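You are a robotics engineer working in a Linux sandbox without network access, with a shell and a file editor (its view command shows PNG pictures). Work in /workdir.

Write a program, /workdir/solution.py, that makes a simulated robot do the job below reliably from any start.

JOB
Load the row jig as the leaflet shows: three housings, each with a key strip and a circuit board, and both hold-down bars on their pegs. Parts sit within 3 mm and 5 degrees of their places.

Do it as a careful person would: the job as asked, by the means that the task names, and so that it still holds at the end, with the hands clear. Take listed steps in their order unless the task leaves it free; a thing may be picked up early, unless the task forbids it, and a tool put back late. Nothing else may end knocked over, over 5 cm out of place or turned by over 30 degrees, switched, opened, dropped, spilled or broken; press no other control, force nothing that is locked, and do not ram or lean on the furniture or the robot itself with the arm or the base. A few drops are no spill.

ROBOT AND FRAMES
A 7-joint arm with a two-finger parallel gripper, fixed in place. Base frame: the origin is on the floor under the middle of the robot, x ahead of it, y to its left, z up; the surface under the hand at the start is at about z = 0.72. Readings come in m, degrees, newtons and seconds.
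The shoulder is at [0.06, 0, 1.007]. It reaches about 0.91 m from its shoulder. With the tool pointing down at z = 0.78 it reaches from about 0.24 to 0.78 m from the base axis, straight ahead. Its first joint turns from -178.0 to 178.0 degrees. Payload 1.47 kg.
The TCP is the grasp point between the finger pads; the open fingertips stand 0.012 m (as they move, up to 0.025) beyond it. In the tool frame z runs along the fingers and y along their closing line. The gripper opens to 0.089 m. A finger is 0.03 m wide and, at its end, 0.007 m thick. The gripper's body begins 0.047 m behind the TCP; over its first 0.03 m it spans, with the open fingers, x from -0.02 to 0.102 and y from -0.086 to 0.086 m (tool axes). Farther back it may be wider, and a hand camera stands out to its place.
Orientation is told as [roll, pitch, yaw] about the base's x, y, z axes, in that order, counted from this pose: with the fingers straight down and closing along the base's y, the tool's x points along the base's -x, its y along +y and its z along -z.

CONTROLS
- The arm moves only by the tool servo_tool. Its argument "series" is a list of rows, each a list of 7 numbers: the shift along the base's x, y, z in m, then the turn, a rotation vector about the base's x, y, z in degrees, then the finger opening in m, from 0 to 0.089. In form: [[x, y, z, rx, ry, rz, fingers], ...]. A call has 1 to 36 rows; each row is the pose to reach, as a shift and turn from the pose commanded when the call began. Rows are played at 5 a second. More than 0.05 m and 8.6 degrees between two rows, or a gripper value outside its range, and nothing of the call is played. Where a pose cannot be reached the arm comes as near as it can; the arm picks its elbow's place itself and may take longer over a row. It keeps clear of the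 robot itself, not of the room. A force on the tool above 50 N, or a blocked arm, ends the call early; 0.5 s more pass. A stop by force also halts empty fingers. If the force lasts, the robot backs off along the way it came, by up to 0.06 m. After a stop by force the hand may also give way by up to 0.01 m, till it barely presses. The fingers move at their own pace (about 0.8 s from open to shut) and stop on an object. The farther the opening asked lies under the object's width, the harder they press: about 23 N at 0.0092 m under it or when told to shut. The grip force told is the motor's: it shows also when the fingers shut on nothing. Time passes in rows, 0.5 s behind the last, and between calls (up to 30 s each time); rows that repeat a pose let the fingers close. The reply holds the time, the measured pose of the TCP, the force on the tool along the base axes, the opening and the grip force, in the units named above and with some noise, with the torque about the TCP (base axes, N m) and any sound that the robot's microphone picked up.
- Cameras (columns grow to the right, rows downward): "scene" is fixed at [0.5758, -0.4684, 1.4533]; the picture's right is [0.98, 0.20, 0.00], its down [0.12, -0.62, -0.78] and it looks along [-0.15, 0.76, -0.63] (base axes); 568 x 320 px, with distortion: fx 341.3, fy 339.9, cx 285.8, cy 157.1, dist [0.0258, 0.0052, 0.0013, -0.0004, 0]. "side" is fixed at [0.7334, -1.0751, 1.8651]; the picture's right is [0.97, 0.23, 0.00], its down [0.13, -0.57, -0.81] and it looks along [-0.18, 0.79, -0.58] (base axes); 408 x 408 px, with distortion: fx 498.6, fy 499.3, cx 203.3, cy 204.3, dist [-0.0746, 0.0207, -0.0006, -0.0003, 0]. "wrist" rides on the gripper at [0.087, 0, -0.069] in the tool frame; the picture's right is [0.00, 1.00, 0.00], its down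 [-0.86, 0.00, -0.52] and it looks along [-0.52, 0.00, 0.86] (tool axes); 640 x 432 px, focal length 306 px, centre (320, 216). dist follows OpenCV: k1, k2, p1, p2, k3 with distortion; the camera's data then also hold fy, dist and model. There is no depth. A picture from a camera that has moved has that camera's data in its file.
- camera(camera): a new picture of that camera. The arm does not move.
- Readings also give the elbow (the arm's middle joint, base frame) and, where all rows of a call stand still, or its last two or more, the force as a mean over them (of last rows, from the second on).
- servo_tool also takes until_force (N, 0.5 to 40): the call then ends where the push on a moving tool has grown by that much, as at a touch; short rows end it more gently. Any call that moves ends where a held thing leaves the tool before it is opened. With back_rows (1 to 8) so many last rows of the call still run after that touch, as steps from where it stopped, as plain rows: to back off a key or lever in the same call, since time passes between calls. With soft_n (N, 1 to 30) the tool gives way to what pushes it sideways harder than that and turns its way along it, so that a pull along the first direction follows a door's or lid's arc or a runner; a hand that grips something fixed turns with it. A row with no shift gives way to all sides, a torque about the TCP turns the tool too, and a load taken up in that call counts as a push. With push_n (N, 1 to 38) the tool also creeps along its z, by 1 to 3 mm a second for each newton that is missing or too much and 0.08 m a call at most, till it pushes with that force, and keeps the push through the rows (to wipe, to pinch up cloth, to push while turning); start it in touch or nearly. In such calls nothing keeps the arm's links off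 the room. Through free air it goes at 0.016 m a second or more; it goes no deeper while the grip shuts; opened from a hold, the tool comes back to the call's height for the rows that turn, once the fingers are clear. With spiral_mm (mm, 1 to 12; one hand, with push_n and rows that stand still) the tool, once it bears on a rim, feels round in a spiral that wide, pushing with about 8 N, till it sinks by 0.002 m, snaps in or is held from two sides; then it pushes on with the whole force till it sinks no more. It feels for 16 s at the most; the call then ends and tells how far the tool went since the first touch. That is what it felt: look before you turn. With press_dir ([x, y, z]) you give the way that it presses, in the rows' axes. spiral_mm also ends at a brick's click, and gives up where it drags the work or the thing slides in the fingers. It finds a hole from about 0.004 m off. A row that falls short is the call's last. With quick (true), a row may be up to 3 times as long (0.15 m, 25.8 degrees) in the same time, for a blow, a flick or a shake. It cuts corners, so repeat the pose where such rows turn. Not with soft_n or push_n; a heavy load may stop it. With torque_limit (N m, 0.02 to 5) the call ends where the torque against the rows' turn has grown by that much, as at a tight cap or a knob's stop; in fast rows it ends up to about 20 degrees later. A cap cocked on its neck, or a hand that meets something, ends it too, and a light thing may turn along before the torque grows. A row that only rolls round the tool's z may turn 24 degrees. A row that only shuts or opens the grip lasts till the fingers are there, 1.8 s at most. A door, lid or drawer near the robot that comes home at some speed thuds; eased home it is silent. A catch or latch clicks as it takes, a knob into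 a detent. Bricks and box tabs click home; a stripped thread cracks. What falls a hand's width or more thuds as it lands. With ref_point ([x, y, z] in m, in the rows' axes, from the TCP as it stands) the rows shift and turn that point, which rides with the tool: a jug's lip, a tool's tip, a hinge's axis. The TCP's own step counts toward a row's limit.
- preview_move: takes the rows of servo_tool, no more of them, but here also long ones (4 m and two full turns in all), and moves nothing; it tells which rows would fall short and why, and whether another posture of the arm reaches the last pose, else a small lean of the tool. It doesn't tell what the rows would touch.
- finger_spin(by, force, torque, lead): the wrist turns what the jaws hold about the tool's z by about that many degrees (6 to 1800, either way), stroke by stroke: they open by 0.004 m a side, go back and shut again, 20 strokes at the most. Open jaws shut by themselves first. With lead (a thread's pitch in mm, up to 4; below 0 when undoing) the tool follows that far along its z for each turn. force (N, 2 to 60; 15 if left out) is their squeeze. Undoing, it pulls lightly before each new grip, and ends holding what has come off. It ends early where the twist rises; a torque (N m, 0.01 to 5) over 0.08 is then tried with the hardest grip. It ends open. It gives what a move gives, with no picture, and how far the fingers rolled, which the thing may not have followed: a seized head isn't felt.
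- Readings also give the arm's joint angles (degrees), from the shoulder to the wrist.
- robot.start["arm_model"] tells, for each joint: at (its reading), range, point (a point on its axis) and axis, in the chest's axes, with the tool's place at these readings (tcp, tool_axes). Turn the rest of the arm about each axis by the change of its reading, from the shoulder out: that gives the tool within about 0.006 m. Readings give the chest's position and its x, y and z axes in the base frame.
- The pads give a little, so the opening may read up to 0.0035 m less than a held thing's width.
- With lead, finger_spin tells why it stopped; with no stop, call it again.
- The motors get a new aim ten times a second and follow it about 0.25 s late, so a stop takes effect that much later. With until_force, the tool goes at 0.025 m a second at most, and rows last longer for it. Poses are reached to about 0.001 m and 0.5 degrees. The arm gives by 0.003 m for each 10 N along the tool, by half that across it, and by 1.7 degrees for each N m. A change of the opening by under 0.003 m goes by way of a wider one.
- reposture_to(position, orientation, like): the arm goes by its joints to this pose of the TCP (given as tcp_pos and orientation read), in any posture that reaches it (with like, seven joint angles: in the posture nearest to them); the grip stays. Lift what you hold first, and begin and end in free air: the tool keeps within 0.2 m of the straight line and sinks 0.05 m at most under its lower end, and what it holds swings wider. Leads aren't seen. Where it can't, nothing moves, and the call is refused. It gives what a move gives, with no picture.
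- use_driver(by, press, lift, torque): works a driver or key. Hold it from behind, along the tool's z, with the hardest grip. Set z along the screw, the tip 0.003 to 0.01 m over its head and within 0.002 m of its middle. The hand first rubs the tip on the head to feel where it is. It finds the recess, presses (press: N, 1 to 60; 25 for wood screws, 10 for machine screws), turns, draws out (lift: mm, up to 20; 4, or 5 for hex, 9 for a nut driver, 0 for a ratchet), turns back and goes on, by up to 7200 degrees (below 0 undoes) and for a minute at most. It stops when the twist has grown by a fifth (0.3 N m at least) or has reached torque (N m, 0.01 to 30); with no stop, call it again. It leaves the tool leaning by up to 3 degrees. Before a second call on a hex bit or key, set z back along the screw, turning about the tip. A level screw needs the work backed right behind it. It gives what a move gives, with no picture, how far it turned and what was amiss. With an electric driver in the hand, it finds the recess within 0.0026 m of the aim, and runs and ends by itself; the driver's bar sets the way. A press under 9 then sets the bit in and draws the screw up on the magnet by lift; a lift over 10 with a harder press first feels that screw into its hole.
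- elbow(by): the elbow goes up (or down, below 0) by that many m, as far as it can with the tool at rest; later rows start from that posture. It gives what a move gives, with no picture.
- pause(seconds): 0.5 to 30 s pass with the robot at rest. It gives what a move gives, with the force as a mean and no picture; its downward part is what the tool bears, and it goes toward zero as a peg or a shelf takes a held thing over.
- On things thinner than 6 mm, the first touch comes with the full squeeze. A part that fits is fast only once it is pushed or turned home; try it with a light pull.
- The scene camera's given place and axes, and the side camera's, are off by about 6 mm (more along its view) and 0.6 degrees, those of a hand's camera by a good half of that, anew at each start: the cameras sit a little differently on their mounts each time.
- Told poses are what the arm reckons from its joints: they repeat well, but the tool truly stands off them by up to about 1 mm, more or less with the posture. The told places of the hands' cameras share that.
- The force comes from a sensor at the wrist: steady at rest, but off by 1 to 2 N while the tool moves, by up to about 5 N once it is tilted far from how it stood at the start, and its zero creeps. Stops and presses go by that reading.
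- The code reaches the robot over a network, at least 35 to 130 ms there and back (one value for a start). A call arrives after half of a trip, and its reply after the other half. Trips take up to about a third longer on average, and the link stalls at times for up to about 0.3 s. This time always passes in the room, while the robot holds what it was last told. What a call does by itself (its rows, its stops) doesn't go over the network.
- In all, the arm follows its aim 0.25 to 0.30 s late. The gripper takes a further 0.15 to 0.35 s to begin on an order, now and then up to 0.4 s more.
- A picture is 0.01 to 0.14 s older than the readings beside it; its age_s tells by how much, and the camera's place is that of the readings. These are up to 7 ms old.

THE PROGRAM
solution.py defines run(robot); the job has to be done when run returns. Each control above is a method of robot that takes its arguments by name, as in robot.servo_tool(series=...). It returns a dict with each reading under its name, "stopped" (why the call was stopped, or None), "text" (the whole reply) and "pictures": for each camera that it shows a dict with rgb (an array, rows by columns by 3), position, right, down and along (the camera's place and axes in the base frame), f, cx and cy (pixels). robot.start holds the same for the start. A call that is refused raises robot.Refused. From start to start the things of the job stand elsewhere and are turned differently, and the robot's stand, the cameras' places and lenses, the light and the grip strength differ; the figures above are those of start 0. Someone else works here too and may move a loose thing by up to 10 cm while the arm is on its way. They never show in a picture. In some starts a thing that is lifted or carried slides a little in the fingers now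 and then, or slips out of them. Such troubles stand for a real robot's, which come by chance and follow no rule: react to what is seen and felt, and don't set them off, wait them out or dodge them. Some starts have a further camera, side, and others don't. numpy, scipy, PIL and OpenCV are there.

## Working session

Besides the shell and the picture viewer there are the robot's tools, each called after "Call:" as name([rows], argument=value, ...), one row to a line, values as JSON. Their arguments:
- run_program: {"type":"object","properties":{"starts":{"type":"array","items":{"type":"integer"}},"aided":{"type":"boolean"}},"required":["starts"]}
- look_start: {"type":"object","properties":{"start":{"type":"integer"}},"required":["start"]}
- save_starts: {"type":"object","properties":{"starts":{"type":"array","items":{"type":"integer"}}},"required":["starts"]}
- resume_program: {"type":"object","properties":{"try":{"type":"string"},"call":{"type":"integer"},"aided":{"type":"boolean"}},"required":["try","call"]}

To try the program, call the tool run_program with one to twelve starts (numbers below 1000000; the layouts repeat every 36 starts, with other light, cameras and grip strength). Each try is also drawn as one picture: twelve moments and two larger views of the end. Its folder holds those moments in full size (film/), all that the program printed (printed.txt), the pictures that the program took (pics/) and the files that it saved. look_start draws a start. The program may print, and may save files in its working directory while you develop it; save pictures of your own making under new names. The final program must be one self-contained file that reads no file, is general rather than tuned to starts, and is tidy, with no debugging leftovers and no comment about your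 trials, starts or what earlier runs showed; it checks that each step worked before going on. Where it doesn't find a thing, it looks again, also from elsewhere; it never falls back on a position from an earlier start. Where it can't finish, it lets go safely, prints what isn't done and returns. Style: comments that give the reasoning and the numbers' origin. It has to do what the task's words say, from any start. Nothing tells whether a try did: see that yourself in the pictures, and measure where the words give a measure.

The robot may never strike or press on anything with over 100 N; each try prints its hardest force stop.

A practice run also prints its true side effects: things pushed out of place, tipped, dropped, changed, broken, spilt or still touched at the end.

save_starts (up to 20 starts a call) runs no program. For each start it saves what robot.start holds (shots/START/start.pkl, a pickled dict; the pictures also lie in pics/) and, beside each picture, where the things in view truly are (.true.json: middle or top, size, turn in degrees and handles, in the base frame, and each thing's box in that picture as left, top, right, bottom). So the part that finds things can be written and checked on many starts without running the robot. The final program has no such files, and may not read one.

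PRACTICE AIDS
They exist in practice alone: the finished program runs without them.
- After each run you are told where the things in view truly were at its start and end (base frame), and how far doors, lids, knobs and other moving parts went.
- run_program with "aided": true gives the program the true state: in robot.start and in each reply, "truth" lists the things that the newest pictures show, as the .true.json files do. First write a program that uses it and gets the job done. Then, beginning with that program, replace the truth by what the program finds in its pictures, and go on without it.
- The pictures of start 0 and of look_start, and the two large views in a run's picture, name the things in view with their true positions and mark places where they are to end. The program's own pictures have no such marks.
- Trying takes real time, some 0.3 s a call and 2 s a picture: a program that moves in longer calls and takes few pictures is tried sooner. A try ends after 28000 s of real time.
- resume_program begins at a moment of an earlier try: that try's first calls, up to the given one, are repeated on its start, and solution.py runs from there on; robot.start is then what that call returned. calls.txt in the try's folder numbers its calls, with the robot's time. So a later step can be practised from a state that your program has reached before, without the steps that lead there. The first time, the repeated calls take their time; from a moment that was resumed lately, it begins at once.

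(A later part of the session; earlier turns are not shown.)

Call:
run_program(starts=[53,54,56,58,51])

```text
start 53: the program ran to its end; ended at 1323 s after 857 calls; force stops 0; side effects: none; picture: runs/032_start53/film.png
truly, at the start (base frame, m): control panel housing middle [0.055, 0.458, 0.735], turned -40.0 degrees; rubber key strip middle [0.605, 0.208, 0.735], turned -44.0 degrees; display circuit board middle [0.455, 0.058, 0.738], turned -46.0 degrees; control panel housing middle [0.115, 0.549, 0.735], turned -43.0 degrees; rubber key strip middle [0.63, 0.231, 0.735], turned -46.0 degrees; display circuit board middle [0.51, 0.113, 0.738], turned -44.0 degrees; control panel housing middle [0.209, 0.621, 0.735], turned -52.0 degrees; rubber key strip middle [0.655, 0.253, 0.735], turned -45.0 degrees; display circuit board middle [0.566, 0.168, 0.738], turned -46.0 degrees; hold-down bar middle [0.623, 0.072, 0.735], turned -45.0 degrees; hold-down bar middle [0.703, -0.012, 0.735], turned -49.0 degrees
truly, at the end (base frame, m): control panel housing middle [0.292, 0.264, 0.745], turned -45.0 degrees; rubber key strip middle [0.308, 0.279, 0.737], turned -45.0 degrees; display circuit board middle [0.294, 0.266, 0.747], turned -45.0 degrees; control panel housing middle [0.355, 0.326, 0.745], turned -45.0 degrees; rubber key strip middle [0.37, 0.341, 0.737], turned -45.0 degrees; display circuit board middle [0.419, 0.391, 0.747], turned -45.0 degrees; control panel housing middle [0.417, 0.389, 0.745], turned -45.0 degrees; rubber key strip middle [0.431, 0.404, 0.737], turned -45.0 degrees; display circuit board middle [0.355, 0.327, 0.747], turned -45.0 degrees; hold-down bar middle [0.631, 0.06, 0.729], turned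 -45.0 degrees; hold-down bar middle [0.315, 0.367, 0.758], turned 104.0 degrees; leaflet middle [0.562, 0.529, 0.853], turned -45.0 degrees
truly, parts that move: mailer left inner wall turns from 90 (shut) to 0 (open) degrees: 0 at the start, 0 to 0 on the way, 0 at the end; mailer left wall top turns from 90 (shut) to 0 (open) degrees: 0 at the start, 0 to 0 on the way, 0 at the end
['[840] PRINT Not in place: left hold-down bar, right hold-down bar.\n']

start 54: the program ran to its end; ended at 1069 s after 717 calls; force stops 0; side effects: none; picture: runs/032_start54/film.png
truly, at the start (base frame, m): control panel housing middle [0.084, 0.505, 0.735], turned -42.0 degrees; rubber key strip middle [0.627, 0.236, 0.735], turned -46.0 degrees; display circuit board middle [0.474, 0.089, 0.738], turned -47.0 degrees; control panel housing middle [0.154, 0.579, 0.735], turned -44.0 degrees; rubber key strip middle [0.653, 0.257, 0.735], turned -47.0 degrees; display circuit board middle [0.53, 0.142, 0.738], turned -45.0 degrees; control panel housing middle [0.26, 0.703, 0.735], turned -28.0 degrees; rubber key strip middle [0.678, 0.279, 0.735], turned -46.0 degrees; display circuit board middle [0.587, 0.196, 0.738], turned -47.0 degrees; hold-down bar middle [0.661, 0.087, 0.735], turned -43.0 degrees; hold-down bar middle [0.754, -0.004, 0.735], turned 124.0 degrees
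truly, at the end (base frame, m): control panel housing middle [0.327, 0.299, 0.745], turned -45.0 degrees; rubber key strip middle [0.342, 0.314, 0.737], turned -45.0 degrees; display circuit board middle [0.328, 0.302, 0.747], turned -45.0 degrees; control panel housing middle [0.39, 0.36, 0.745], turned -45.0 degrees; rubber key strip middle [0.404, 0.375, 0.737], turned -45.0 degrees; display circuit board middle [0.608, 0.265, 0.735], turned -44.0 degrees; control panel housing middle [0.452, 0.424, 0.745], turned -45.0 degrees; rubber key strip middle [0.467, 0.439, 0.737], turned -45.0 degrees; display circuit board middle [0.389, 0.363, 0.747], turned -45.0 degrees; hold-down bar middle [0.661, 0.087, 0.735], turned -43.0 degrees; hold-down bar middle [0.754, -0.004, 0.735], turned 124.0 degrees; foam parts rest middle [0.564, 0.171, 0.727], turned -46.0 degrees; leaflet middle [0.628, 0.54, 0.853], turned -45.0 degrees; leaflet middle [0.993, 0.193, 0.853], turned -45.0 degrees; relay carton middle [0.875, -0.027, 0.73], turned -41.0 degrees
truly, parts that move: mailer left inner wall turns from 90 (shut) to 0 (open) degrees: 0 at the start, 0 to 0 on the way, 0 at the end
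['[705] PRINT Not in place: back circuit board, left hold-down bar, right hold-down bar.\n']

start 56: the program ran to its end; ended at 1851 s after 1152 calls; force stops 0; side effects: none; picture: runs/032_start56/film.png
truly, at the start (base frame, m): control panel housing middle [0.327, 0.351, 0.735], turned -86.0 degrees; rubber key strip middle [0.525, -0.23, 0.735], turned -89.0 degrees; display circuit board middle [0.313, -0.231, 0.738], turned -91.0 degrees; control panel housing middle [0.446, 0.355, 0.735], turned -91.0 degrees; rubber key strip middle [0.559, -0.232, 0.735], turned -91.0 degrees; display circuit board middle [0.391, -0.231, 0.738], turned -89.0 degrees; control panel housing middle [0.559, 0.34, 0.735], turned -89.0 degrees; rubber key strip middle [0.592, -0.234, 0.735], turned -90.0 degrees; display circuit board middle [0.469, -0.231, 0.738], turned -91.0 degrees; hold-down bar middle [0.44, -0.366, 0.735], turned -98.0 degrees; hold-down bar middle [0.467, -0.45, 0.735], turned -83.0 degrees; foam parts rest middle [0.44, -0.232, 0.727], turned -90.0 degrees
truly, at the end (base frame, m): control panel housing middle [0.343, 0.029, 0.745], turned -90.0 degrees; rubber key strip middle [0.364, 0.03, 0.737], turned -90.0 degrees; display circuit board middle [0.346, 0.03, 0.747], turned -90.0 degrees; control panel housing middle [0.43, 0.031, 0.745], turned -90.0 degrees; rubber key strip middle [0.451, 0.03, 0.737], turned -90.0 degrees; display circuit board middle [0.521, 0.032, 0.747], turned -90.0 degrees; control panel housing middle [0.518, 0.03, 0.745], turned -90.0 degrees; rubber key strip middle [0.54, 0.031, 0.737], turned -90.0 degrees; display circuit board middle [0.433, 0.033, 0.747], turned -91.0 degrees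; hold-down bar middle [0.431, -0.227, 0.737], turned 179.0 degrees; hold-down bar middle [0.431, 0.124, 0.765], turned -90.0 degrees; relay carton middle [0.5, -0.588, 0.73], turned -86.0 degrees; leaflet middle [0.739, -0.515, 0.853], turned -90.0 degrees; key carton middle [0.355, -0.595, 0.728], turned -2.0 degrees; mailer left inner wall middle [0.39, -0.696, 0.721], turned to 0.0 degrees (shut 90.0, open 0.0); mailer left wall top middle [0.39, -0.73, 0.721], turned to 0.0 degrees (shut 90.0, open 0.0)
truly, parts that move: mailer left inner wall turns from 90 (shut) to 0 (open) degrees: 0 at the start, 0 to 0 on the way, 0 at the end; mailer left wall top turns from 90 (shut) to 0 (open) degrees: 0 at the start, 0 to 0 on the way, 0 at the end; mailer left outer wall turns from 90 (shut) to 0 (open) degrees: 0 at the start, 0 to 0 on the way, 0 at the end
['[1134] PRINT Not in place: right hold-down bar.\n']

start 58: the program ran to its end; ended at 1109 s after 700 calls; force stops 0; side effects: none; picture: runs/032_start58/film.png
truly, at the start (base frame, m): control panel housing middle [0.316, 0.298, 0.735], turned 86.0 degrees; rubber key strip middle [0.529, -0.278, 0.735], turned -92.0 degrees; display circuit board middle [0.317, -0.27, 0.738], turned -93.0 degrees; control panel housing middle [0.44, 0.297, 0.735], turned -91.0 degrees; rubber key strip middle [0.562, -0.281, 0.735], turned -93.0 degrees; display circuit board middle [0.395, -0.273, 0.738], turned -91.0 degrees; control panel housing middle [0.554, 0.295, 0.735], turned 98.0 degrees; rubber key strip middle [0.596, -0.284, 0.735], turned -92.0 degrees; display circuit board middle [0.473, -0.276, 0.738], turned -93.0 degrees; hold-down bar middle [0.413, -0.399, 0.735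], turned -91.0 degrees; hold-down bar middle [0.415, -0.528, 0.735], turned -79.0 degrees
truly, at the end (base frame, m): control panel housing middle [0.342, -0.021, 0.745], turned -90.0 degrees; rubber key strip middle [0.363, -0.02, 0.737], turned -90.0 degrees; display circuit board middle [0.345, -0.019, 0.747], turned -90.0 degrees; control panel housing middle [0.519, -0.02, 0.745], turned -90.0 degrees; rubber key strip middle [0.451, -0.02, 0.737], turned -90.0 degrees; display circuit board middle [0.432, -0.02, 0.747], turned -89.0 degrees; control panel housing middle [0.431, -0.021, 0.745], turned -90.0 degrees; rubber key strip middle [0.54, -0.02, 0.737], turned -90.0 degrees; display circuit board middle [0.521, -0.019, 0.747], turned -90.0 degrees; hold-down bar middle [0.431, 0.004, 0.758], turned 68.0 degrees; hold-down bar middle [0.43, 0.073, 0.765], turned -90.0 degrees; relay carton middle [0.5, -0.638, 0.73], turned -86.0 degrees; leaflet middle [0.739, -0.565, 0.853], turned -90.0 degrees; key carton middle [0.355, -0.645, 0.728], turned -2.0 degrees; mailer left inner wall middle [0.39, -0.746, 0.721], turned to 0.0 degrees (shut 90.0, open 0.0); mailer left wall top middle [0.39, -0.78, 0.721], turned to 0.0 degrees (shut 90.0, open 0.0)
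truly, parts that move: mailer left inner wall turns from 90 (shut) to 0 (open) degrees: 0 at the start, 0 to 0 on the way, 0 at the end; mailer left wall top turns from 90 (shut) to 0 (open) degrees: 0 at the start, 0 to 0 on the way, 0 at the end; mailer left outer wall turns from 90 (shut) to 0 (open) degrees: 0 at the start, 0 to 0 on the way, 0 at the end
['[684] PRINT Not in place: right hold-down bar.\n']

start 51: the program ran to its end; ended at 1339 s after 856 calls; force stops 0; side effects: none; picture: runs/032_start51/film.png
truly, at the start (base frame, m): control panel housing middle [0.044, 0.481, 0.735], turned 143.0 degrees; rubber key strip middle [0.597, 0.199, 0.735], turned -47.0 degrees; display circuit board middle [0.44, 0.056, 0.738], turned -49.0 degrees; control panel housing middle [0.13, 0.547, 0.735], turned -47.0 degrees; rubber key strip middle [0.624, 0.22, 0.735], turned -48.0 degrees; display circuit board middle [0.498, 0.108, 0.738], turned -47.0 degrees; control panel housing middle [0.306, 0.705, 0.735], turned 42.0 degrees; rubber key strip middle [0.65, 0.241, 0.735], turned -48.0 degrees; display circuit board middle [0.556, 0.16, 0.738], turned -49.0 degrees; hold-down bar middle [0.648, 0.085, 0.735], turned -44.0 degrees; hold-down bar middle [0.735, -0.026, 0.735], turned 131.0 degrees; leaflet middle [0.565, 0.536, 0.853], turned -45.0 degrees
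truly, at the end (base frame, m): control panel housing middle [0.354, 0.325, 0.745], turned -45.0 degrees; rubber key strip middle [0.306, 0.28, 0.737], turned -45.0 degrees; display circuit board middle [0.291, 0.266, 0.747], turned -45.0 degrees; control panel housing middle [0.291, 0.264, 0.745], turned -45.0 degrees; rubber key strip middle [0.369, 0.34, 0.737], turned -45.0 degrees; display circuit board middle [0.418, 0.39, 0.747], turned -45.0 degrees; control panel housing middle [0.417, 0.388, 0.745], turned -45.0 degrees; rubber key strip middle [0.432, 0.403, 0.737], turned -45.0 degrees; display circuit board middle [0.356, 0.327, 0.747], turned -45.0 degrees; hold-down bar middle [0.303, 0.38, 0.751], turned 134.0 degrees; hold-down bar middle [0.287, 0.392, 0.765], turned 135.0 degrees; leaflet middle [0.565, 0.536, 0.853], turned -45.0 degrees; foam parts rest middle [0.536, 0.141, 0.727], turned -48.0 degrees
truly, parts that move: mailer left inner wall turns from 90 (shut) to 0 (open) degrees: 0 at the start, 0 to 0 on the way, 0 at the end; mailer left wall top turns from 90 (shut) to 0 (open) degrees: 0 at the start, 0 to 0 on the way, 0 at the end; mailer left outer wall turns from 90 (shut) to 0 (open) degrees: 0 at the start, 0 to 0 on the way, 0 at the end
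['[840] PRINT Not in place: right hold-down bar.\n']
```

```bash
cd /workdir/dev; python3 drops.py 032 all
```

```text
== 032_start51 17 falls; [840] PRINT Not in place: right hold-down bar. [840] end t 1339.0 cpu 95
   122 back housing (-127.9 88.4 25.8 0.6 7.4 0.9) B
   417 back circuit board (253.6 94.6 15.6 -2.8 0.1 0.1) C
   578 right hold-down bar (no fall) SCCCCCCCCCCCCCCCC
== 032_start53 18 falls; [840] PRINT Not in place: left hold-down bar, right hold-down bar. [840] end t 1322.8 cpu 191
   117 middle housing (-193.4 0.5 18.7 0.7 -8.7 -0.4) B
   391 front circuit board (41.7 -88.5 33.3 20.5 1.8 -1.4) L
   523 back circuit board (260.0 87.9 16.7 -5.0 -0.4 -0.5) CMMCCCC
   747 left hold-down bar (368.9 4.2 7.5 23.4 -1.7 91.0) NSSS
== 032_start54 12 falls; [705] PRINT Not in place: back circuit board, left hold-down bar, right hold-down bar. [705] end t 1069.4 cpu 46
   33 front housing (-188.7 -87.9 19.0 0.4 -8.7 -0.4) B
   52 front housing (-152.7 -88.8 24.0 0.4 -11.5 0.3) B
   104 middle housing (-153.9 -0.4 23.9 0.6 -11.2 -0.3) B
   339 front circuit board (204.2 -89.3 23.9 9.2 3.3 1.4) CCCC
   530 back circuit board (221.9 90.6 15.8 -3.3 -0.5 -0.5) CMMMMMCMMMMMMMM
== 032_start56 18 falls; [1134] PRINT Not in place: right hold-down bar. [1134] end t 1851.0 cpu 162
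   95 middle housing (-156.9 1.0 24.0 0.5 -10.5 -0.1) B
   778 middle circuit board (33.4 -0.9 34.7 3.6 1.9 -1.7) C
   1049 right hold-down bar (no fall) SSS
== 032_start58 20 falls; [684] PRINT Not in place: right hold-down bar. [684] end t 1108.5 cpu 153
   101 middle housing (no fall) N
   607 right hold-down bar (no fall) SSS
```

```bash
cd /workdir/dev; ls; wc -l core.py arm.py job.py; cat mk.sh; cat cfg.py; cat core.py
```

```text
arm.py
arm_v2.py
ba.py
base.py
brief.py
cfg.py
core.py
core_meas.py
core_v1.py
core_v2.py
data.pkl
dbg.py
drops.py
e.py
e1.py
e2.py
e3.py
ed.py
geo.py
hous.pkl
inject.py
job.py
job_v1.py
job_v2.py
lib.py
log.txt
m1.py
m2.py
meas.py
mk.sh
mkdata.py
mont.py
p1.py
p2.py
pics.py
quiet.py
st.py
state.py
summ.sh
t1.py
t10.py
t11.py
t12.py
t13.py
t2.py
t3.py
t4.py
t5.py
t6.py
t7.py
t8.py
t9.py
trace.py
vw.py
x1.py
x1run.py
x2.py
x4.py
  505 core.py
  128 arm.py
  574 job.py
 1207 total
#!/bin/sh
cd /workdir/dev
cat core.py arm.py job.py "$@" > ../solution.py && python3 -m py_compile ../solution.py && wc -l ../solution.py
DROPS = {'housing': (2, 1.0), 'circuit board': (3, 1.0), 'hold-down bar': (4, 1.0)}; SEATS = 11
import copy
from collections import namedtuple
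from itertools import product

import cv2
import numpy as np
from scipy.spatial.transform import Rotation

MM = 0.001
DEG = np.pi / 180
BENCH = 0.72            # height of the work surface, from the robot's data


# ---------------------------------------------------------------- poses (4 x 4)

def pose(xyz=(0, 0, 0), turn=(0, 0, 0)):
    """A pose from a place and a rotation vector."""
    T = np.eye(4)
    T[:3, :3] = Rotation.from_rotvec(turn).as_matrix()
    T[:3, 3] = xyz
    return T


def flat(x, y, z, yaw=0.0):
    return pose((x, y, z), (0, 0, yaw))


def mm(x, y, z):
    return pose((x * MM, y * MM, z * MM))


inv = np.linalg.inv


def apply(T, points):
    return np.asarray(points, float) @ T[:3, :3].T + T[:3, 3]


def turn_of(T):
    return Rotation.from_matrix(T[:3, :3]).as_rotvec()


def yaw_of(T):
    return np.arctan2(T[1, 0], T[0, 0])


def tilt_of(T):
    return np.arccos(np.clip(T[2, 2], -1, 1))


def wrap(angle):
    return (angle + np.pi) % (2 * np.pi) - np.pi


def apart(A, B):
    """Distance and angle between two poses."""
    D = inv(A) @ B
    return np.linalg.norm(D[:3, 3]), np.linalg.norm(turn_of(D))


# ---------------------------------------------------------------- the hand

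# The tool with its fingers straight down, as the robot counts orientations.
DOWN = pose(turn=(0, np.pi, 0))
# The wrist camera (right, down, along) in the tool frame, as the robot tells it.
MOUNT = np.array([[0, -0.8560, -0.5169, 0.0866],
                  [1, 0, 0, 0],
                  [0, -0.5169, 0.8560, -0.0694],
                  [0, 0, 0, 1]])


def tip_length(opening):
    """How far the fingertips stand beyond the TCP. They swing on 55 mm links,
    which gives the stated 12 mm when open and 25 mm when nearly shut."""
    return np.sqrt(0.055 ** 2 - (opening / 2 - 0.009) ** 2) - 0.030


def finger_boxes(opening):
    """What the fingers and their links hide, in the tool frame, with a margin."""
    w, tip = opening / 2 / MM, tip_length(opening) / MM
    side = [(-17, 17, w - 0.7, w + 8.5, tip - 60, tip + 1), (-17, 17, w, w + 14, tip - 60, tip - 14),
            (-20, 20, w, w + 26, tip - 70, tip - 38), (-20, 20, min(w, 20), 80, -70, tip - 50)]
    other = [(x0, x1, -y1, -y0, z0, z1) for x0, x1, y0, y1, z0, z1 in side]
    return np.array(side + other) * MM


def hidden(points, eye, boxes):
    """Which points have one of the boxes (x0, x1, y0, y1, z0, z1) between them and the eye."""
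    if not len(boxes):
        return np.zeros(len(points), bool)
    ray = (eye - points)[:, None] + 1e-12
    a = (boxes[:, 0::2] - points[:, None]) / ray
    b = (boxes[:, 1::2] - points[:, None]) / ray
    enter, leave = np.minimum(a, b).max(2), np.maximum(a, b).min(2)
    return ((enter < leave) & (leave > 0) & (enter < 1)).any(1)


# ---------------------------------------------------------------- pictures

class View:
    """A picture with its camera's pose. For the wrist camera, `fix` is the error of its mount
    and `gain` undoes its colour cast."""

    def __init__(self, picture, opening=None, fix=np.eye(4), gain=(1, 1, 1)):
        self.rgb = np.float32(np.asarray(picture['rgb']) * gain)
        self.told = np.eye(4)
        axes = np.array([picture['right'], picture['down'], picture['along']]).T
        self.told[:3, :3] = Rotation.from_matrix(axes).as_matrix()
        self.told[:3, 3] = picture['position']
        self.camera = self.told @ fix
        self.focal = np.array([picture['f'], picture.get('fy', picture['f'])])
        # The told centre counts from the picture's corner, arrays from the first pixel's middle.
        self.centre = np.array([picture['cx'], picture['cy']]) - 0.5
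        self.dist = picture.get('dist')
        self.tool = self.told @ inv(MOUNT)
        self.blockers = [] if opening is None else [(self.tool, finger_boxes(opening))]
        self.layers = {}

    def project(self, points, camera=None):
        q = apply(inv(self.camera if camera is None else camera), points)
        xy = q[..., :2] / np.maximum(q[..., 2:], 0.005)
        if self.dist is not None:
            k1, k2, p1, p2, k3 = self.dist
            x, y = xy[..., 0], xy[..., 1]
            r2 = np.minimum(x * x + y * y, 1.5)
            radial = 1 + r2 * (k1 + r2 * (k2 + r2 * k3))
            xy = np.stack([x * radial + 2 * p1 * x * y + p2 * (r2 + 2 * x * x),
                           y * radial + 2 * p2 * x * y + p1 * (r2 + 2 * y * y)], -1)
        return xy * self.focal + self.centre

    def shows(self, points, border=4):
        """Which points lie in the picture and not behind the hand or what it holds."""
        uv = self.project(points)
        size = np.array(self.rgb.shape[1::-1])
        seen = ((uv > border) & (uv < size - 1 - border)).all(1)
        for frame, boxes in self.blockers:
            back = inv(frame)
            seen[seen] = ~hidden(apply(back, points[seen]), apply(back, self.camera[:3, 3]), boxes)
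        return seen

    def layer(self, name):
        """One number per pixel in which a kind of edge stands out."""
        if name not in self.layers:
            r, g, b = np.moveaxis(cv2.GaussianBlur(self.rgb, (0, 0), 0.7), 2, 0)
            total = r + g + b + 40
            self.layers[name] = {
                'light': lambda: 12 * np.sqrt(total / 3),       # the root lifts the black housings
                'green': lambda: 300 * (g - (r + b) / 2) / total,
                'red': lambda: r - (g + b) / 2,
                'blue': lambda: b - r,
                # The strips are bluish without the bench's green; the tint is faint, so it is smoothed.
                'violet': lambda: cv2.GaussianBlur(3 * np.clip(b - g - 1.5 * np.abs(g - r), -5, 20), (0, 0), 1),
            }[name]()
        return self.layers[name]


def sample(image, uv):
    uv = np.asarray(uv, np.float32)
    return cv2.remap(image, uv[..., 0], uv[..., 1], cv2.INTER_LINEAR, borderMode=cv2.BORDER_REPLICATE)


# ---------------------------------------------------------------- edge models

ROUGH, FINE = 1, 2      # an edge serves to find a thing from afar, to measure it closely, or both


class Shape:
    """A thing as points on its visible edges, and boxes that it fills; given in mm.

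    Each edge point knows its outward direction, the layer in which it shows, and whether that
    layer is higher (+1) or lower (-1) inside, or either (0). `skirt` is the height of a wall
    under the edge that looks like the top: seen from outside, the wall's foot is the outline.
    """

    def __init__(self):
        self.rows = []
        self.boxes = np.zeros((0, 6))
        self.colour = None

    def add(self, xy, out, z, layer='light', sign=1, skirt=0, use=ROUGH | FINE):
        for p, n in zip(xy, out):
            self.rows.append(((p[0] * MM, p[1] * MM, z * MM), (n[0], n[1], 0), layer, sign, skirt * MM, use))
        self.points, self.out, self.layer, self.sign, self.skirt, self.use = map(np.array, zip(*self.rows))

    def path(self, corners, z, step=5, **look):
        """Straight edges through corners that are listed counter-clockwise."""
        corners = np.array(corners, float)
        for a, b in zip(corners, corners[1:]):
            length = np.linalg.norm(b - a)
            count = max(1, round(length / step))
            out = (b - a)[::-1] * (1, -1) / length
            self.add([a + (b - a) * (k + 0.5) / count for k in range(count)], [out] * count, z, **look)

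    def rectangle(self, x, y, half_x, half_y, z, **look):
        self.path([(x + i * half_x, y + j * half_y) for i, j in ((-1, -1), (1, -1), (1, 1), (-1, 1), (-1, -1))],
                  z, **look)

    def circle(self, x, y, radius, z, count=10, use=FINE, **look):
        angle = (np.arange(count) + 0.5) * 2 * np.pi / count
        out = np.c_[np.cos(angle), np.sin(angle)]
        self.add((x, y) + radius * out, out, z, use=use, **look)

    def paint(self, xs, ys, z, layer, least):
        """Points on its face, where the layer is at least so high: a third of what the part's colour gives."""
        self.colour = np.array(list(product(xs, ys, [z]))) * MM, layer, least

    def solid(self, x, y, half_x, half_y, z0, z1):
        self.boxes = np.vstack([self.boxes, np.array([x - half_x, x + half_x, y - half_y, y + half_y, z0, z1]) * MM])


def jig_shape():
    """Origin: on the bench under the middle nest; y points away from the label, to the back."""
    s = Shape()
    s.rectangle(0, -0.8, 151.8, 152.8, 10.2, step=10, layer='blue', sign=-1, skirt=10)
    s.rectangle(0, -144.1, 60, 9, 10.8, step=8, use=FINE)         # the label
    s.solid(0, -0.8, 151, 152, 0, 9.7)
    for side in (-1, 1):
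        guides = [(side * 137.8, y + 1.2, 5.2, 32) for y in (-88, 0, 88)]
        guides += [(side * 94, y, 22, half) for y, half in ((-127.5, 4.2), (-44, 8.6), (44, 8.6), (127.5, 4.2))]
        for x, y, half_x, half_y in guides:
            s.rectangle(x, y, half_x, half_y, 24.8, step=10, use=FINE)
            s.solid(x, y, half_x - 0.5, half_y - 0.5, 10, 24.3)
            s.solid(x, y, half_x - 3, half_y - 3, 24, 29)           # its tapered top
        for y in (-143.7, 142.1):
            s.circle(side * 93.5, y, 7, 31.2, sign=0)
            s.solid(side * 93.5, y, 4.5, 4.5, 10, 30)
            s.solid(side * 93.5, y, 2, 2, 30, 55)                   # the peg
    return s


def housing_shape():
    """Origin: under the middle; the row of key holes lies toward +y."""
    s = Shape()
    end = [(122, -34.5), (124, -26), (131, -22), (123, -10), (121, 0), (122, 12), (130, 24), (130, 34.5)]
    s.path(end + [(-x, y) for x, y in end[::-1]] + end[:1], 20, step=10, sign=-1, use=ROUGH)
    for side in (-1, 1):
        s.path([(-115 * side, -32.8 * side), (115 * side, -32.8 * side)], 19.7, step=10, sign=-1, use=FINE)
        for x, y in ((23.2, 28.3), (23.2, 13.8), (69, 21.8)):       # the bosses that bear the board
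            s.circle(side * x, y, 2.55, 14.4)
        s.solid(0, side * 33.6, 125, 0.5, 0, 19)
        s.solid(side * 124, 0, 0.5, 33, 0, 17)
    for x, y in ((-35.7, -12.6), (37.2, -12.6)):
        s.circle(x, y, 2.55, 14.4)
    for x, y, z in ((-109.7, 27.7, 27.3), (-79.8, 27.8, 29.3), (79.1, 25.9, 29.6), (118.2, 26.4, 22.6),
                    (107.4, -16.6, 28.5), (-107.9, -13.6, 30.1), (-56.7, -13.6, 30.4)):      # tall posts
        s.circle(x, y, 2.85, z)
        s.solid(x, y, 1.9, 1.9, 9, z - 0.5)
    s.path([(35, 8.4), (-35, 8.4)], 12.1, use=FINE)                 # the display's frame
    s.solid(0, 0, 120, 32, 0, 3)
    return s


def strip_shape():
    """Origin: level with the tips of the keys, which point down."""
    s = Shape()
    s.rectangle(0, 0, 65.6, 8, 8.7, layer='violet', use=ROUGH)
    for side in (-1, 1):
        for a, b in ((-63, -28), (-18, 18), (28, 63)):              # the edge between the notches
            s.path([(side * a, -side * 8), (side * b, -side * 8)], 8.7, sign=0, skirt=2, use=FINE)
        s.path([(side * 65.6, -side * 6), (side * 65.6, side * 6)], 8.7, step=3, sign=0, skirt=2, use=FINE)
        for x in (11.4, 33.45, 56.1):                               # the hollows behind the keys
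            s.circle(side * x, 0, 6.15, 8.8, count=12, sign=-1)
    s.paint((-45, -22, 0, 22, 45), (-2, 0, 2), 8.7, 'violet', 9)
    s.solid(0, 0, 64, 6.5, 6.5, 8.2)
    s.solid(0, 0, 60, 3, 0, 6.5)
    return s


def board_shape():
    """Origin: in the top face; the wings lie toward +y, the connectors toward +x."""
    s = Shape()
    for line in ([(70, 29.05), (-70, 29.05)], [(-40, -29.05), (44, -29.05)], [(73.5, 11), (73.5, 27)],
                 [(-73.5, 27), (-73.5, 11)], [(-71, 9.1), (-53, 9.1)], [(58, 9.1), (71, 9.1)],
                 [(-48.5, 5), (-48.5, -21)]):
        s.path(line, 0, layer='green')
    s.rectangle(-2.2, -1, 25.2, 5.95, 0.3, layer='green', sign=-1)   # the label
    for side in (-1, 1):
        s.circle(side * 69.15, 20.3, 1.5, 0, count=6, layer='green', sign=-1)
    s.rectangle(49.4, -11.5, 3.5, 6.3, 6.8, layer='red', use=FINE)  # the red connector
    s.paint(range(-40, 41, 10), (-18, 15, 24), 0, 'green', 12)
    s.solid(49.5, -3, 2.7, 14.5, 0.3, 6.2)
    s.solid(0, 0, 47, 28, -1.5, -0.3)
    s.solid(0, 0, 20, 10, -4, -1.5)
    s.solid(0, 19, 72, 9, -1.5, -0.3)
    return s


def bar_shape():
    """Origin: under the knob; x along the bar."""
    s = Shape()
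    for side in (-1, 1):
        for a, b in ((-150, -14), (14, 150)):
            s.path([(side * a, -side * 7.9), (side * b, -side * 7.9)], 10, step=8, layer='red')
        s.path([(side * 151.8, -side * 6), (side * 151.8, side * 6)], 10, step=3, layer='red')
        s.circle(side * 143, 0, 3.4, 10, layer='red', sign=-1)
    s.circle(0, 0, 8.9, 29.8, count=16, sign=0)
    s.paint(range(-135, 136, 10), [0], 10, 'red', 40)
    s.solid(0, 0, 7, 7, 11, 29)
    s.solid(0, 0, 151, 7, 0, 9.5)
    return s


# ---------------------------------------------------------------- finding and measuring

def match_edges(shape, T, view, span, use):
    """Looks across each visible edge point, `span` pixels either way, for the picture's edge.
    Gives the points, their normals in the picture, the edges found and how clear these are."""
    eye = apply(inv(T), view.camera[:3, 3])
    points = shape.points.copy()
    points[:, 2] -= shape.skirt * (((eye - points) * shape.out).sum(1) > 0)
    seen = (shape.use & use > 0) & view.shows(apply(T, points)) & ~hidden(points, eye, shape.boxes)
    points, out, layer, sign = points[seen], shape.out[seen], shape.layer[seen], shape.sign[seen, None]
    uv = view.project(apply(T, points))
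    along = view.project(apply(T, points + np.cross((0, 0, 0.1 * MM), out))) - uv
    along /= np.linalg.norm(along, axis=1, keepdims=True) + 1e-12
    normal = along[:, ::-1] * (1, -1)
    normal *= np.sign(((view.project(apply(T, points + 0.1 * MM * out)) - uv) * normal).sum(1, keepdims=True))
    steps = np.arange(-np.ceil(span) - 1.5, np.ceil(span) + 1.6, 0.5)
    profile = np.zeros((len(points), len(steps)))
    for name in set(layer):
        mine = layer == name
        line = uv[mine, None] + normal[mine, None] * steps[:, None]
        profile[mine] = np.mean([sample(view.layer(name), line + k * along[mine, None]) for k in (-1.2, 0, 1.2)], 0)
    fall = (profile[:, :-4] - profile[:, 4:]) / 2
    fall = np.where(sign == 0, np.abs(fall), fall * sign)
    left, mid, right, steps = fall[:, :-2], fall[:, 1:-1], fall[:, 2:], steps[3:-3]
    # Of several edges a strong and near one wins; the root keeps a far, glaring one from winning.
    merit = np.sqrt(np.maximum(mid, 0)) * ((mid >= left) & (mid > right)) * np.exp(-0.7 * (steps / span) ** 2)
    rows, best = np.arange(len(points)), merit.argmax(1)
    a, b, c = left[rows, best], mid[rows, best], right[rows, best]
    offset = steps[best] + 0.25 * np.clip((a - c) / np.minimum(a - 2 * b + c, -1e-6), -1, 1)
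    # Grain gives slopes of about 1 a pixel; from 4 on an edge counts fully.
    clear = np.clip((b - 1.0) / 3.0, 0, 1) * (merit[rows, best] > 0)
    return points, normal, uv + normal * offset[:, None], clear, sign[:, 0]


# score: the share of the visible edge points that lie on an edge; seen: how many of all are visible
Fit = namedtuple('Fit', 'pose score seen')

# How far a pose may be from its guess (one sigma): shifts along and turns about the thing's own axes.
LYING = np.array([10 * MM, 10 * MM, 0.5 * MM, 0.2 * DEG, 0.2 * DEG, 5 * DEG])
LOOSE = np.array([10 * MM, 10 * MM, 5 * MM, 5 * DEG, 5 * DEG, 5 * DEG])
# The stated error of the hand camera's mount, which is largest along its view.
MOUNT_SLACK = np.array([3 * MM, 3 * MM, 8 * MM, 0.4 * DEG, 0.4 * DEG, 0.4 * DEG])


def fit(shape, guess, views, slack=LYING, spans=((6, ROUGH), (3, ROUGH), (3, FINE), (2, FINE), (1.5, FINE)),
        mount=False):
    """Moves the shape from the guess until its edges lie on those in the pictures, searching in ever
    narrower spans. With `mount` the views' common mounting error is fitted too, and set in them."""
    slack = np.r_[slack, MOUNT_SLACK] if mount else slack
    slack = np.r_[slack, 0.4]       # blur lets bright things look larger, by a fraction of a pixel
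    x = np.zeros(len(slack))        # in sigmas

    def state(x):
        d = x * slack
        return guess @ pose(d[:3], d[3:6]), [v.told @ pose(d[6:9], d[9:12]) if mount else v.camera for v in views]

    def misses(x):
        T, cameras = state(x)
        return np.concatenate([
            ((view.project(apply(T, points), camera) - found) * normal).sum(1) + x[-1] * slack[-1] * sign
            for view, camera, (points, normal, found, _, sign) in zip(views, cameras, matches)])

    for span, use in spans:
        matches = [match_edges(shape, state(x)[0], view, span, use) for view in views]
        clear = np.concatenate([m[3] for m in matches])
        if len(clear) < 10:
            return Fit(guess, 0.0, 0.0)
        miss = misses(x)
        slope = np.array([misses(x + 1e-3 * e) - miss for e in np.eye(len(x))]).T / 1e-3
        step = np.zeros(len(x))
        for scale in span * np.array([1, 0.6, 0.4, 0.3, 0.3]):
            # Neighbouring points err alike, so each counts as if it were good to only a pixel.
            weight = clear / (1 + ((miss + slope @ step) / scale) ** 2) ** 2
            step = np.linalg.solve(slope.T * weight @ slope + np.eye(len(x)), -slope.T * weight @ miss - x)
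        x = x + step
        T, cameras = state(x)
        for view, camera in zip(views, cameras):
            view.camera = camera
    score = np.mean(np.minimum(2 * clear, 1) * (np.abs(misses(x)) < 1))
    return Fit(T, float(score), len(clear) / np.count_nonzero(shape.use & use))


def search(shape, views, frame, half_size, yaws, cell, count):
    """Rough places of a shape that lies level in the plane of `frame`, within `half_size` of its origin.
    The pictures are laid flat at the height of the shape's outline, and the outline is tried at every
    cell and yaw against their edge directions. Gives (score, pose) for the best places."""
    rough = shape.use & ROUGH > 0
    points, out, layers = shape.points[rough], shape.out[rough] * shape.sign[rough, None], shape.layer[rough]
    margin = int(np.linalg.norm(points[:, :2], axis=1).max() / cell) + 2
    nx, ny = (np.array(half_size) / cell).astype(int)
    x, y = np.meshgrid(np.arange(-nx - margin, nx + margin + 1), np.arange(-ny - margin, ny + margin + 1))
    grid = apply(frame, np.stack([x * cell, y * cell, np.full(x.shape, np.median(points[:, 2]))], -1))
    fields, total = {name: np.zeros((2,) + x.shape, np.float32) for name in set(layers)}, 1e-4
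    for view in views:
        coarse = grid[::4, ::4]
        seen = view.shows(coarse.reshape(-1, 3)).reshape(coarse.shape[:2]).astype(np.uint8)
        seen = cv2.erode(np.kron(seen, np.ones((4, 4), np.uint8))[:x.shape[0], :x.shape[1]], np.ones((5, 5)))
        ray = view.camera[:3, 3] - grid
        weight = seen * (ray[..., 2] / np.linalg.norm(ray, axis=2)) ** 4    # steep views distort least
        total = total + weight
        for name, field in fields.items():
            image = cv2.GaussianBlur(sample(view.layer(name), view.project(grid)), (0, 0), 0.8)
            rise = np.array(np.gradient(image)[::-1])
            field -= weight * rise / (np.hypot(*rise) + 4)                  # direction counts, not contrast
    fields = {name: [cv2.GaussianBlur((f / total).astype(np.float32), (0, 0), 0.8) for f in field]
              for name, field in fields.items()}
    best = np.full((2 * ny + 1, 2 * nx + 1), -1e9, np.float32)
    best_yaw = np.zeros(best.shape)
    for yaw in yaws:
        turn = flat(0, 0, 0, yaw)
        score = np.zeros_like(best)
        for (i, j, _), n, name in zip(np.rint(apply(turn, points) / cell).astype(int) + margin, apply(turn, out), layers):
            for axis in (0, 1):
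                score = cv2.scaleAdd(fields[name][axis][j:j + 2 * ny + 1, i:i + 2 * nx + 1], n[axis], score)
        best_yaw[score > best] = yaw
        best = np.maximum(best, score)
    found = []
    for _ in range(count):
        j, i = np.unravel_index(best.argmax(), best.shape)
        T = flat((i - nx) * cell, (j - ny) * cell, 0, best_yaw[j, i])
        found.append((best[j, i] / len(points), frame @ T))
        # Another of the same kind can't have its middle inside this one.
        taken = apply(T, cv2.boxPoints(cv2.minAreaRect(np.float32(points[:, :2]))) @ np.eye(2, 3))
        cv2.fillConvexPoly(best, np.int32(taken[:, :2] / cell + (nx, ny)), -1e9)
    return found


def has_colour(shape, T, views):
    """Other things have straight edges too; this asks whether the face between them is the part's."""
    if shape.colour is None:
        return True
    points, layer, least = shape.colour
    points = apply(T, points)
    values = np.concatenate([sample(v.layer(layer), v.project(points)[None])[0][v.shows(points)] for v in views])
    return len(values) > 0 and np.mean(values > least) > 0.4        # glare may whiten the rest


def masked(views, things):
    """The views with these (shape, pose) things standing in the way."""
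    views = [copy.copy(view) for view in views]
    for view in views:
        view.blockers = view.blockers + [(T, shape.boxes) for shape, T in things]
    return views


NEAR = ((4, FINE), (3, FINE), (2, FINE), (1.5, FINE))
FAR = ((10, ROUGH), (6, ROUGH), (6, FINE), (4, FINE), (3, FINE), (2, FINE), (1.5, FINE))


def refit(shape, guess, views, slack, good, tries):
    """A fit near the guess; while that scores less than `good`, wider ones from scattered guesses."""
    scatter = np.random.default_rng(0).normal(size=(tries, 6)) * slack * np.linspace(0, 0.7, tries)[:, None]
    best = fit(shape, guess, views, slack, NEAR)
    for k, d in enumerate(scatter):
        if best.score >= good:
            break
        start = (best.pose if k % 2 else guess) @ pose(d[:3], d[3:])
        best = max(best, fit(shape, start, views, slack, FAR), key=lambda f: f.score)
    return best


# ---------------------------------------------------------------- room to move

def faces(boxes, step):
    """Points on the two z faces of boxes."""
    points = []
    for x0, x1, y0, y1, z0, z1 in boxes:
        x, y = (np.linspace(a, b, int((b - a) / step) + 2) for a, b in ((x0, x1), (y0, y1)))
        points.append(np.stack(np.meshgrid(x, y, (z0, z1)), -1).reshape(-1, 3))
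    return np.vstack(points)


def finger_points(opening):
    """The fingers' ends and the steps by which they thicken, in the tool frame."""
    w, tip = opening / 2 / MM, tip_length(opening) / MM
    return np.array([(x, side * (w + y), tip - up) for x in np.linspace(-15, 15, 11) for side in (-1, 1)
                     for y, up in ((0, 0), (3.5, 0), (7, 0), (10, 14), (13, 16), (19, 38), (25, 38))]) * MM


# The lower face of the gripper's body and camera, from the robot's data.
BODY = np.array([(x, y, -47) for x in np.linspace(-20, 102, 13) for y in np.linspace(-86, 86, 18)]) * MM


class Relief:
    """How high the known things stand over the bench, on a 1 mm grid round the jig."""

    HALF = np.array([800, 400])

    def __init__(self, jig, things, margin=1):
        self.back = inv(jig)
        self.height = np.zeros(2 * self.HALF + 1, np.float32)
        for shape, T in things:
            points = apply(self.back @ T, faces(shape.boxes, 1.5 * MM))
            np.maximum.at(self.height, self.cells(points), np.float32(points[:, 2]))
        self.height = cv2.dilate(self.height, np.ones((2 * margin + 1,) * 2))

    def cells(self, points):
        return tuple(np.clip(np.rint(points[:, :2] / MM).astype(int) + self.HALF, 0, 2 * self.HALF).T)

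    def depth(self, T, points):
        """By how much a body at T, given by points on it, has to rise to be clear."""
        points = apply(self.back @ T, points)
        return (self.height[self.cells(points)] - points[:, 2]).max()
```

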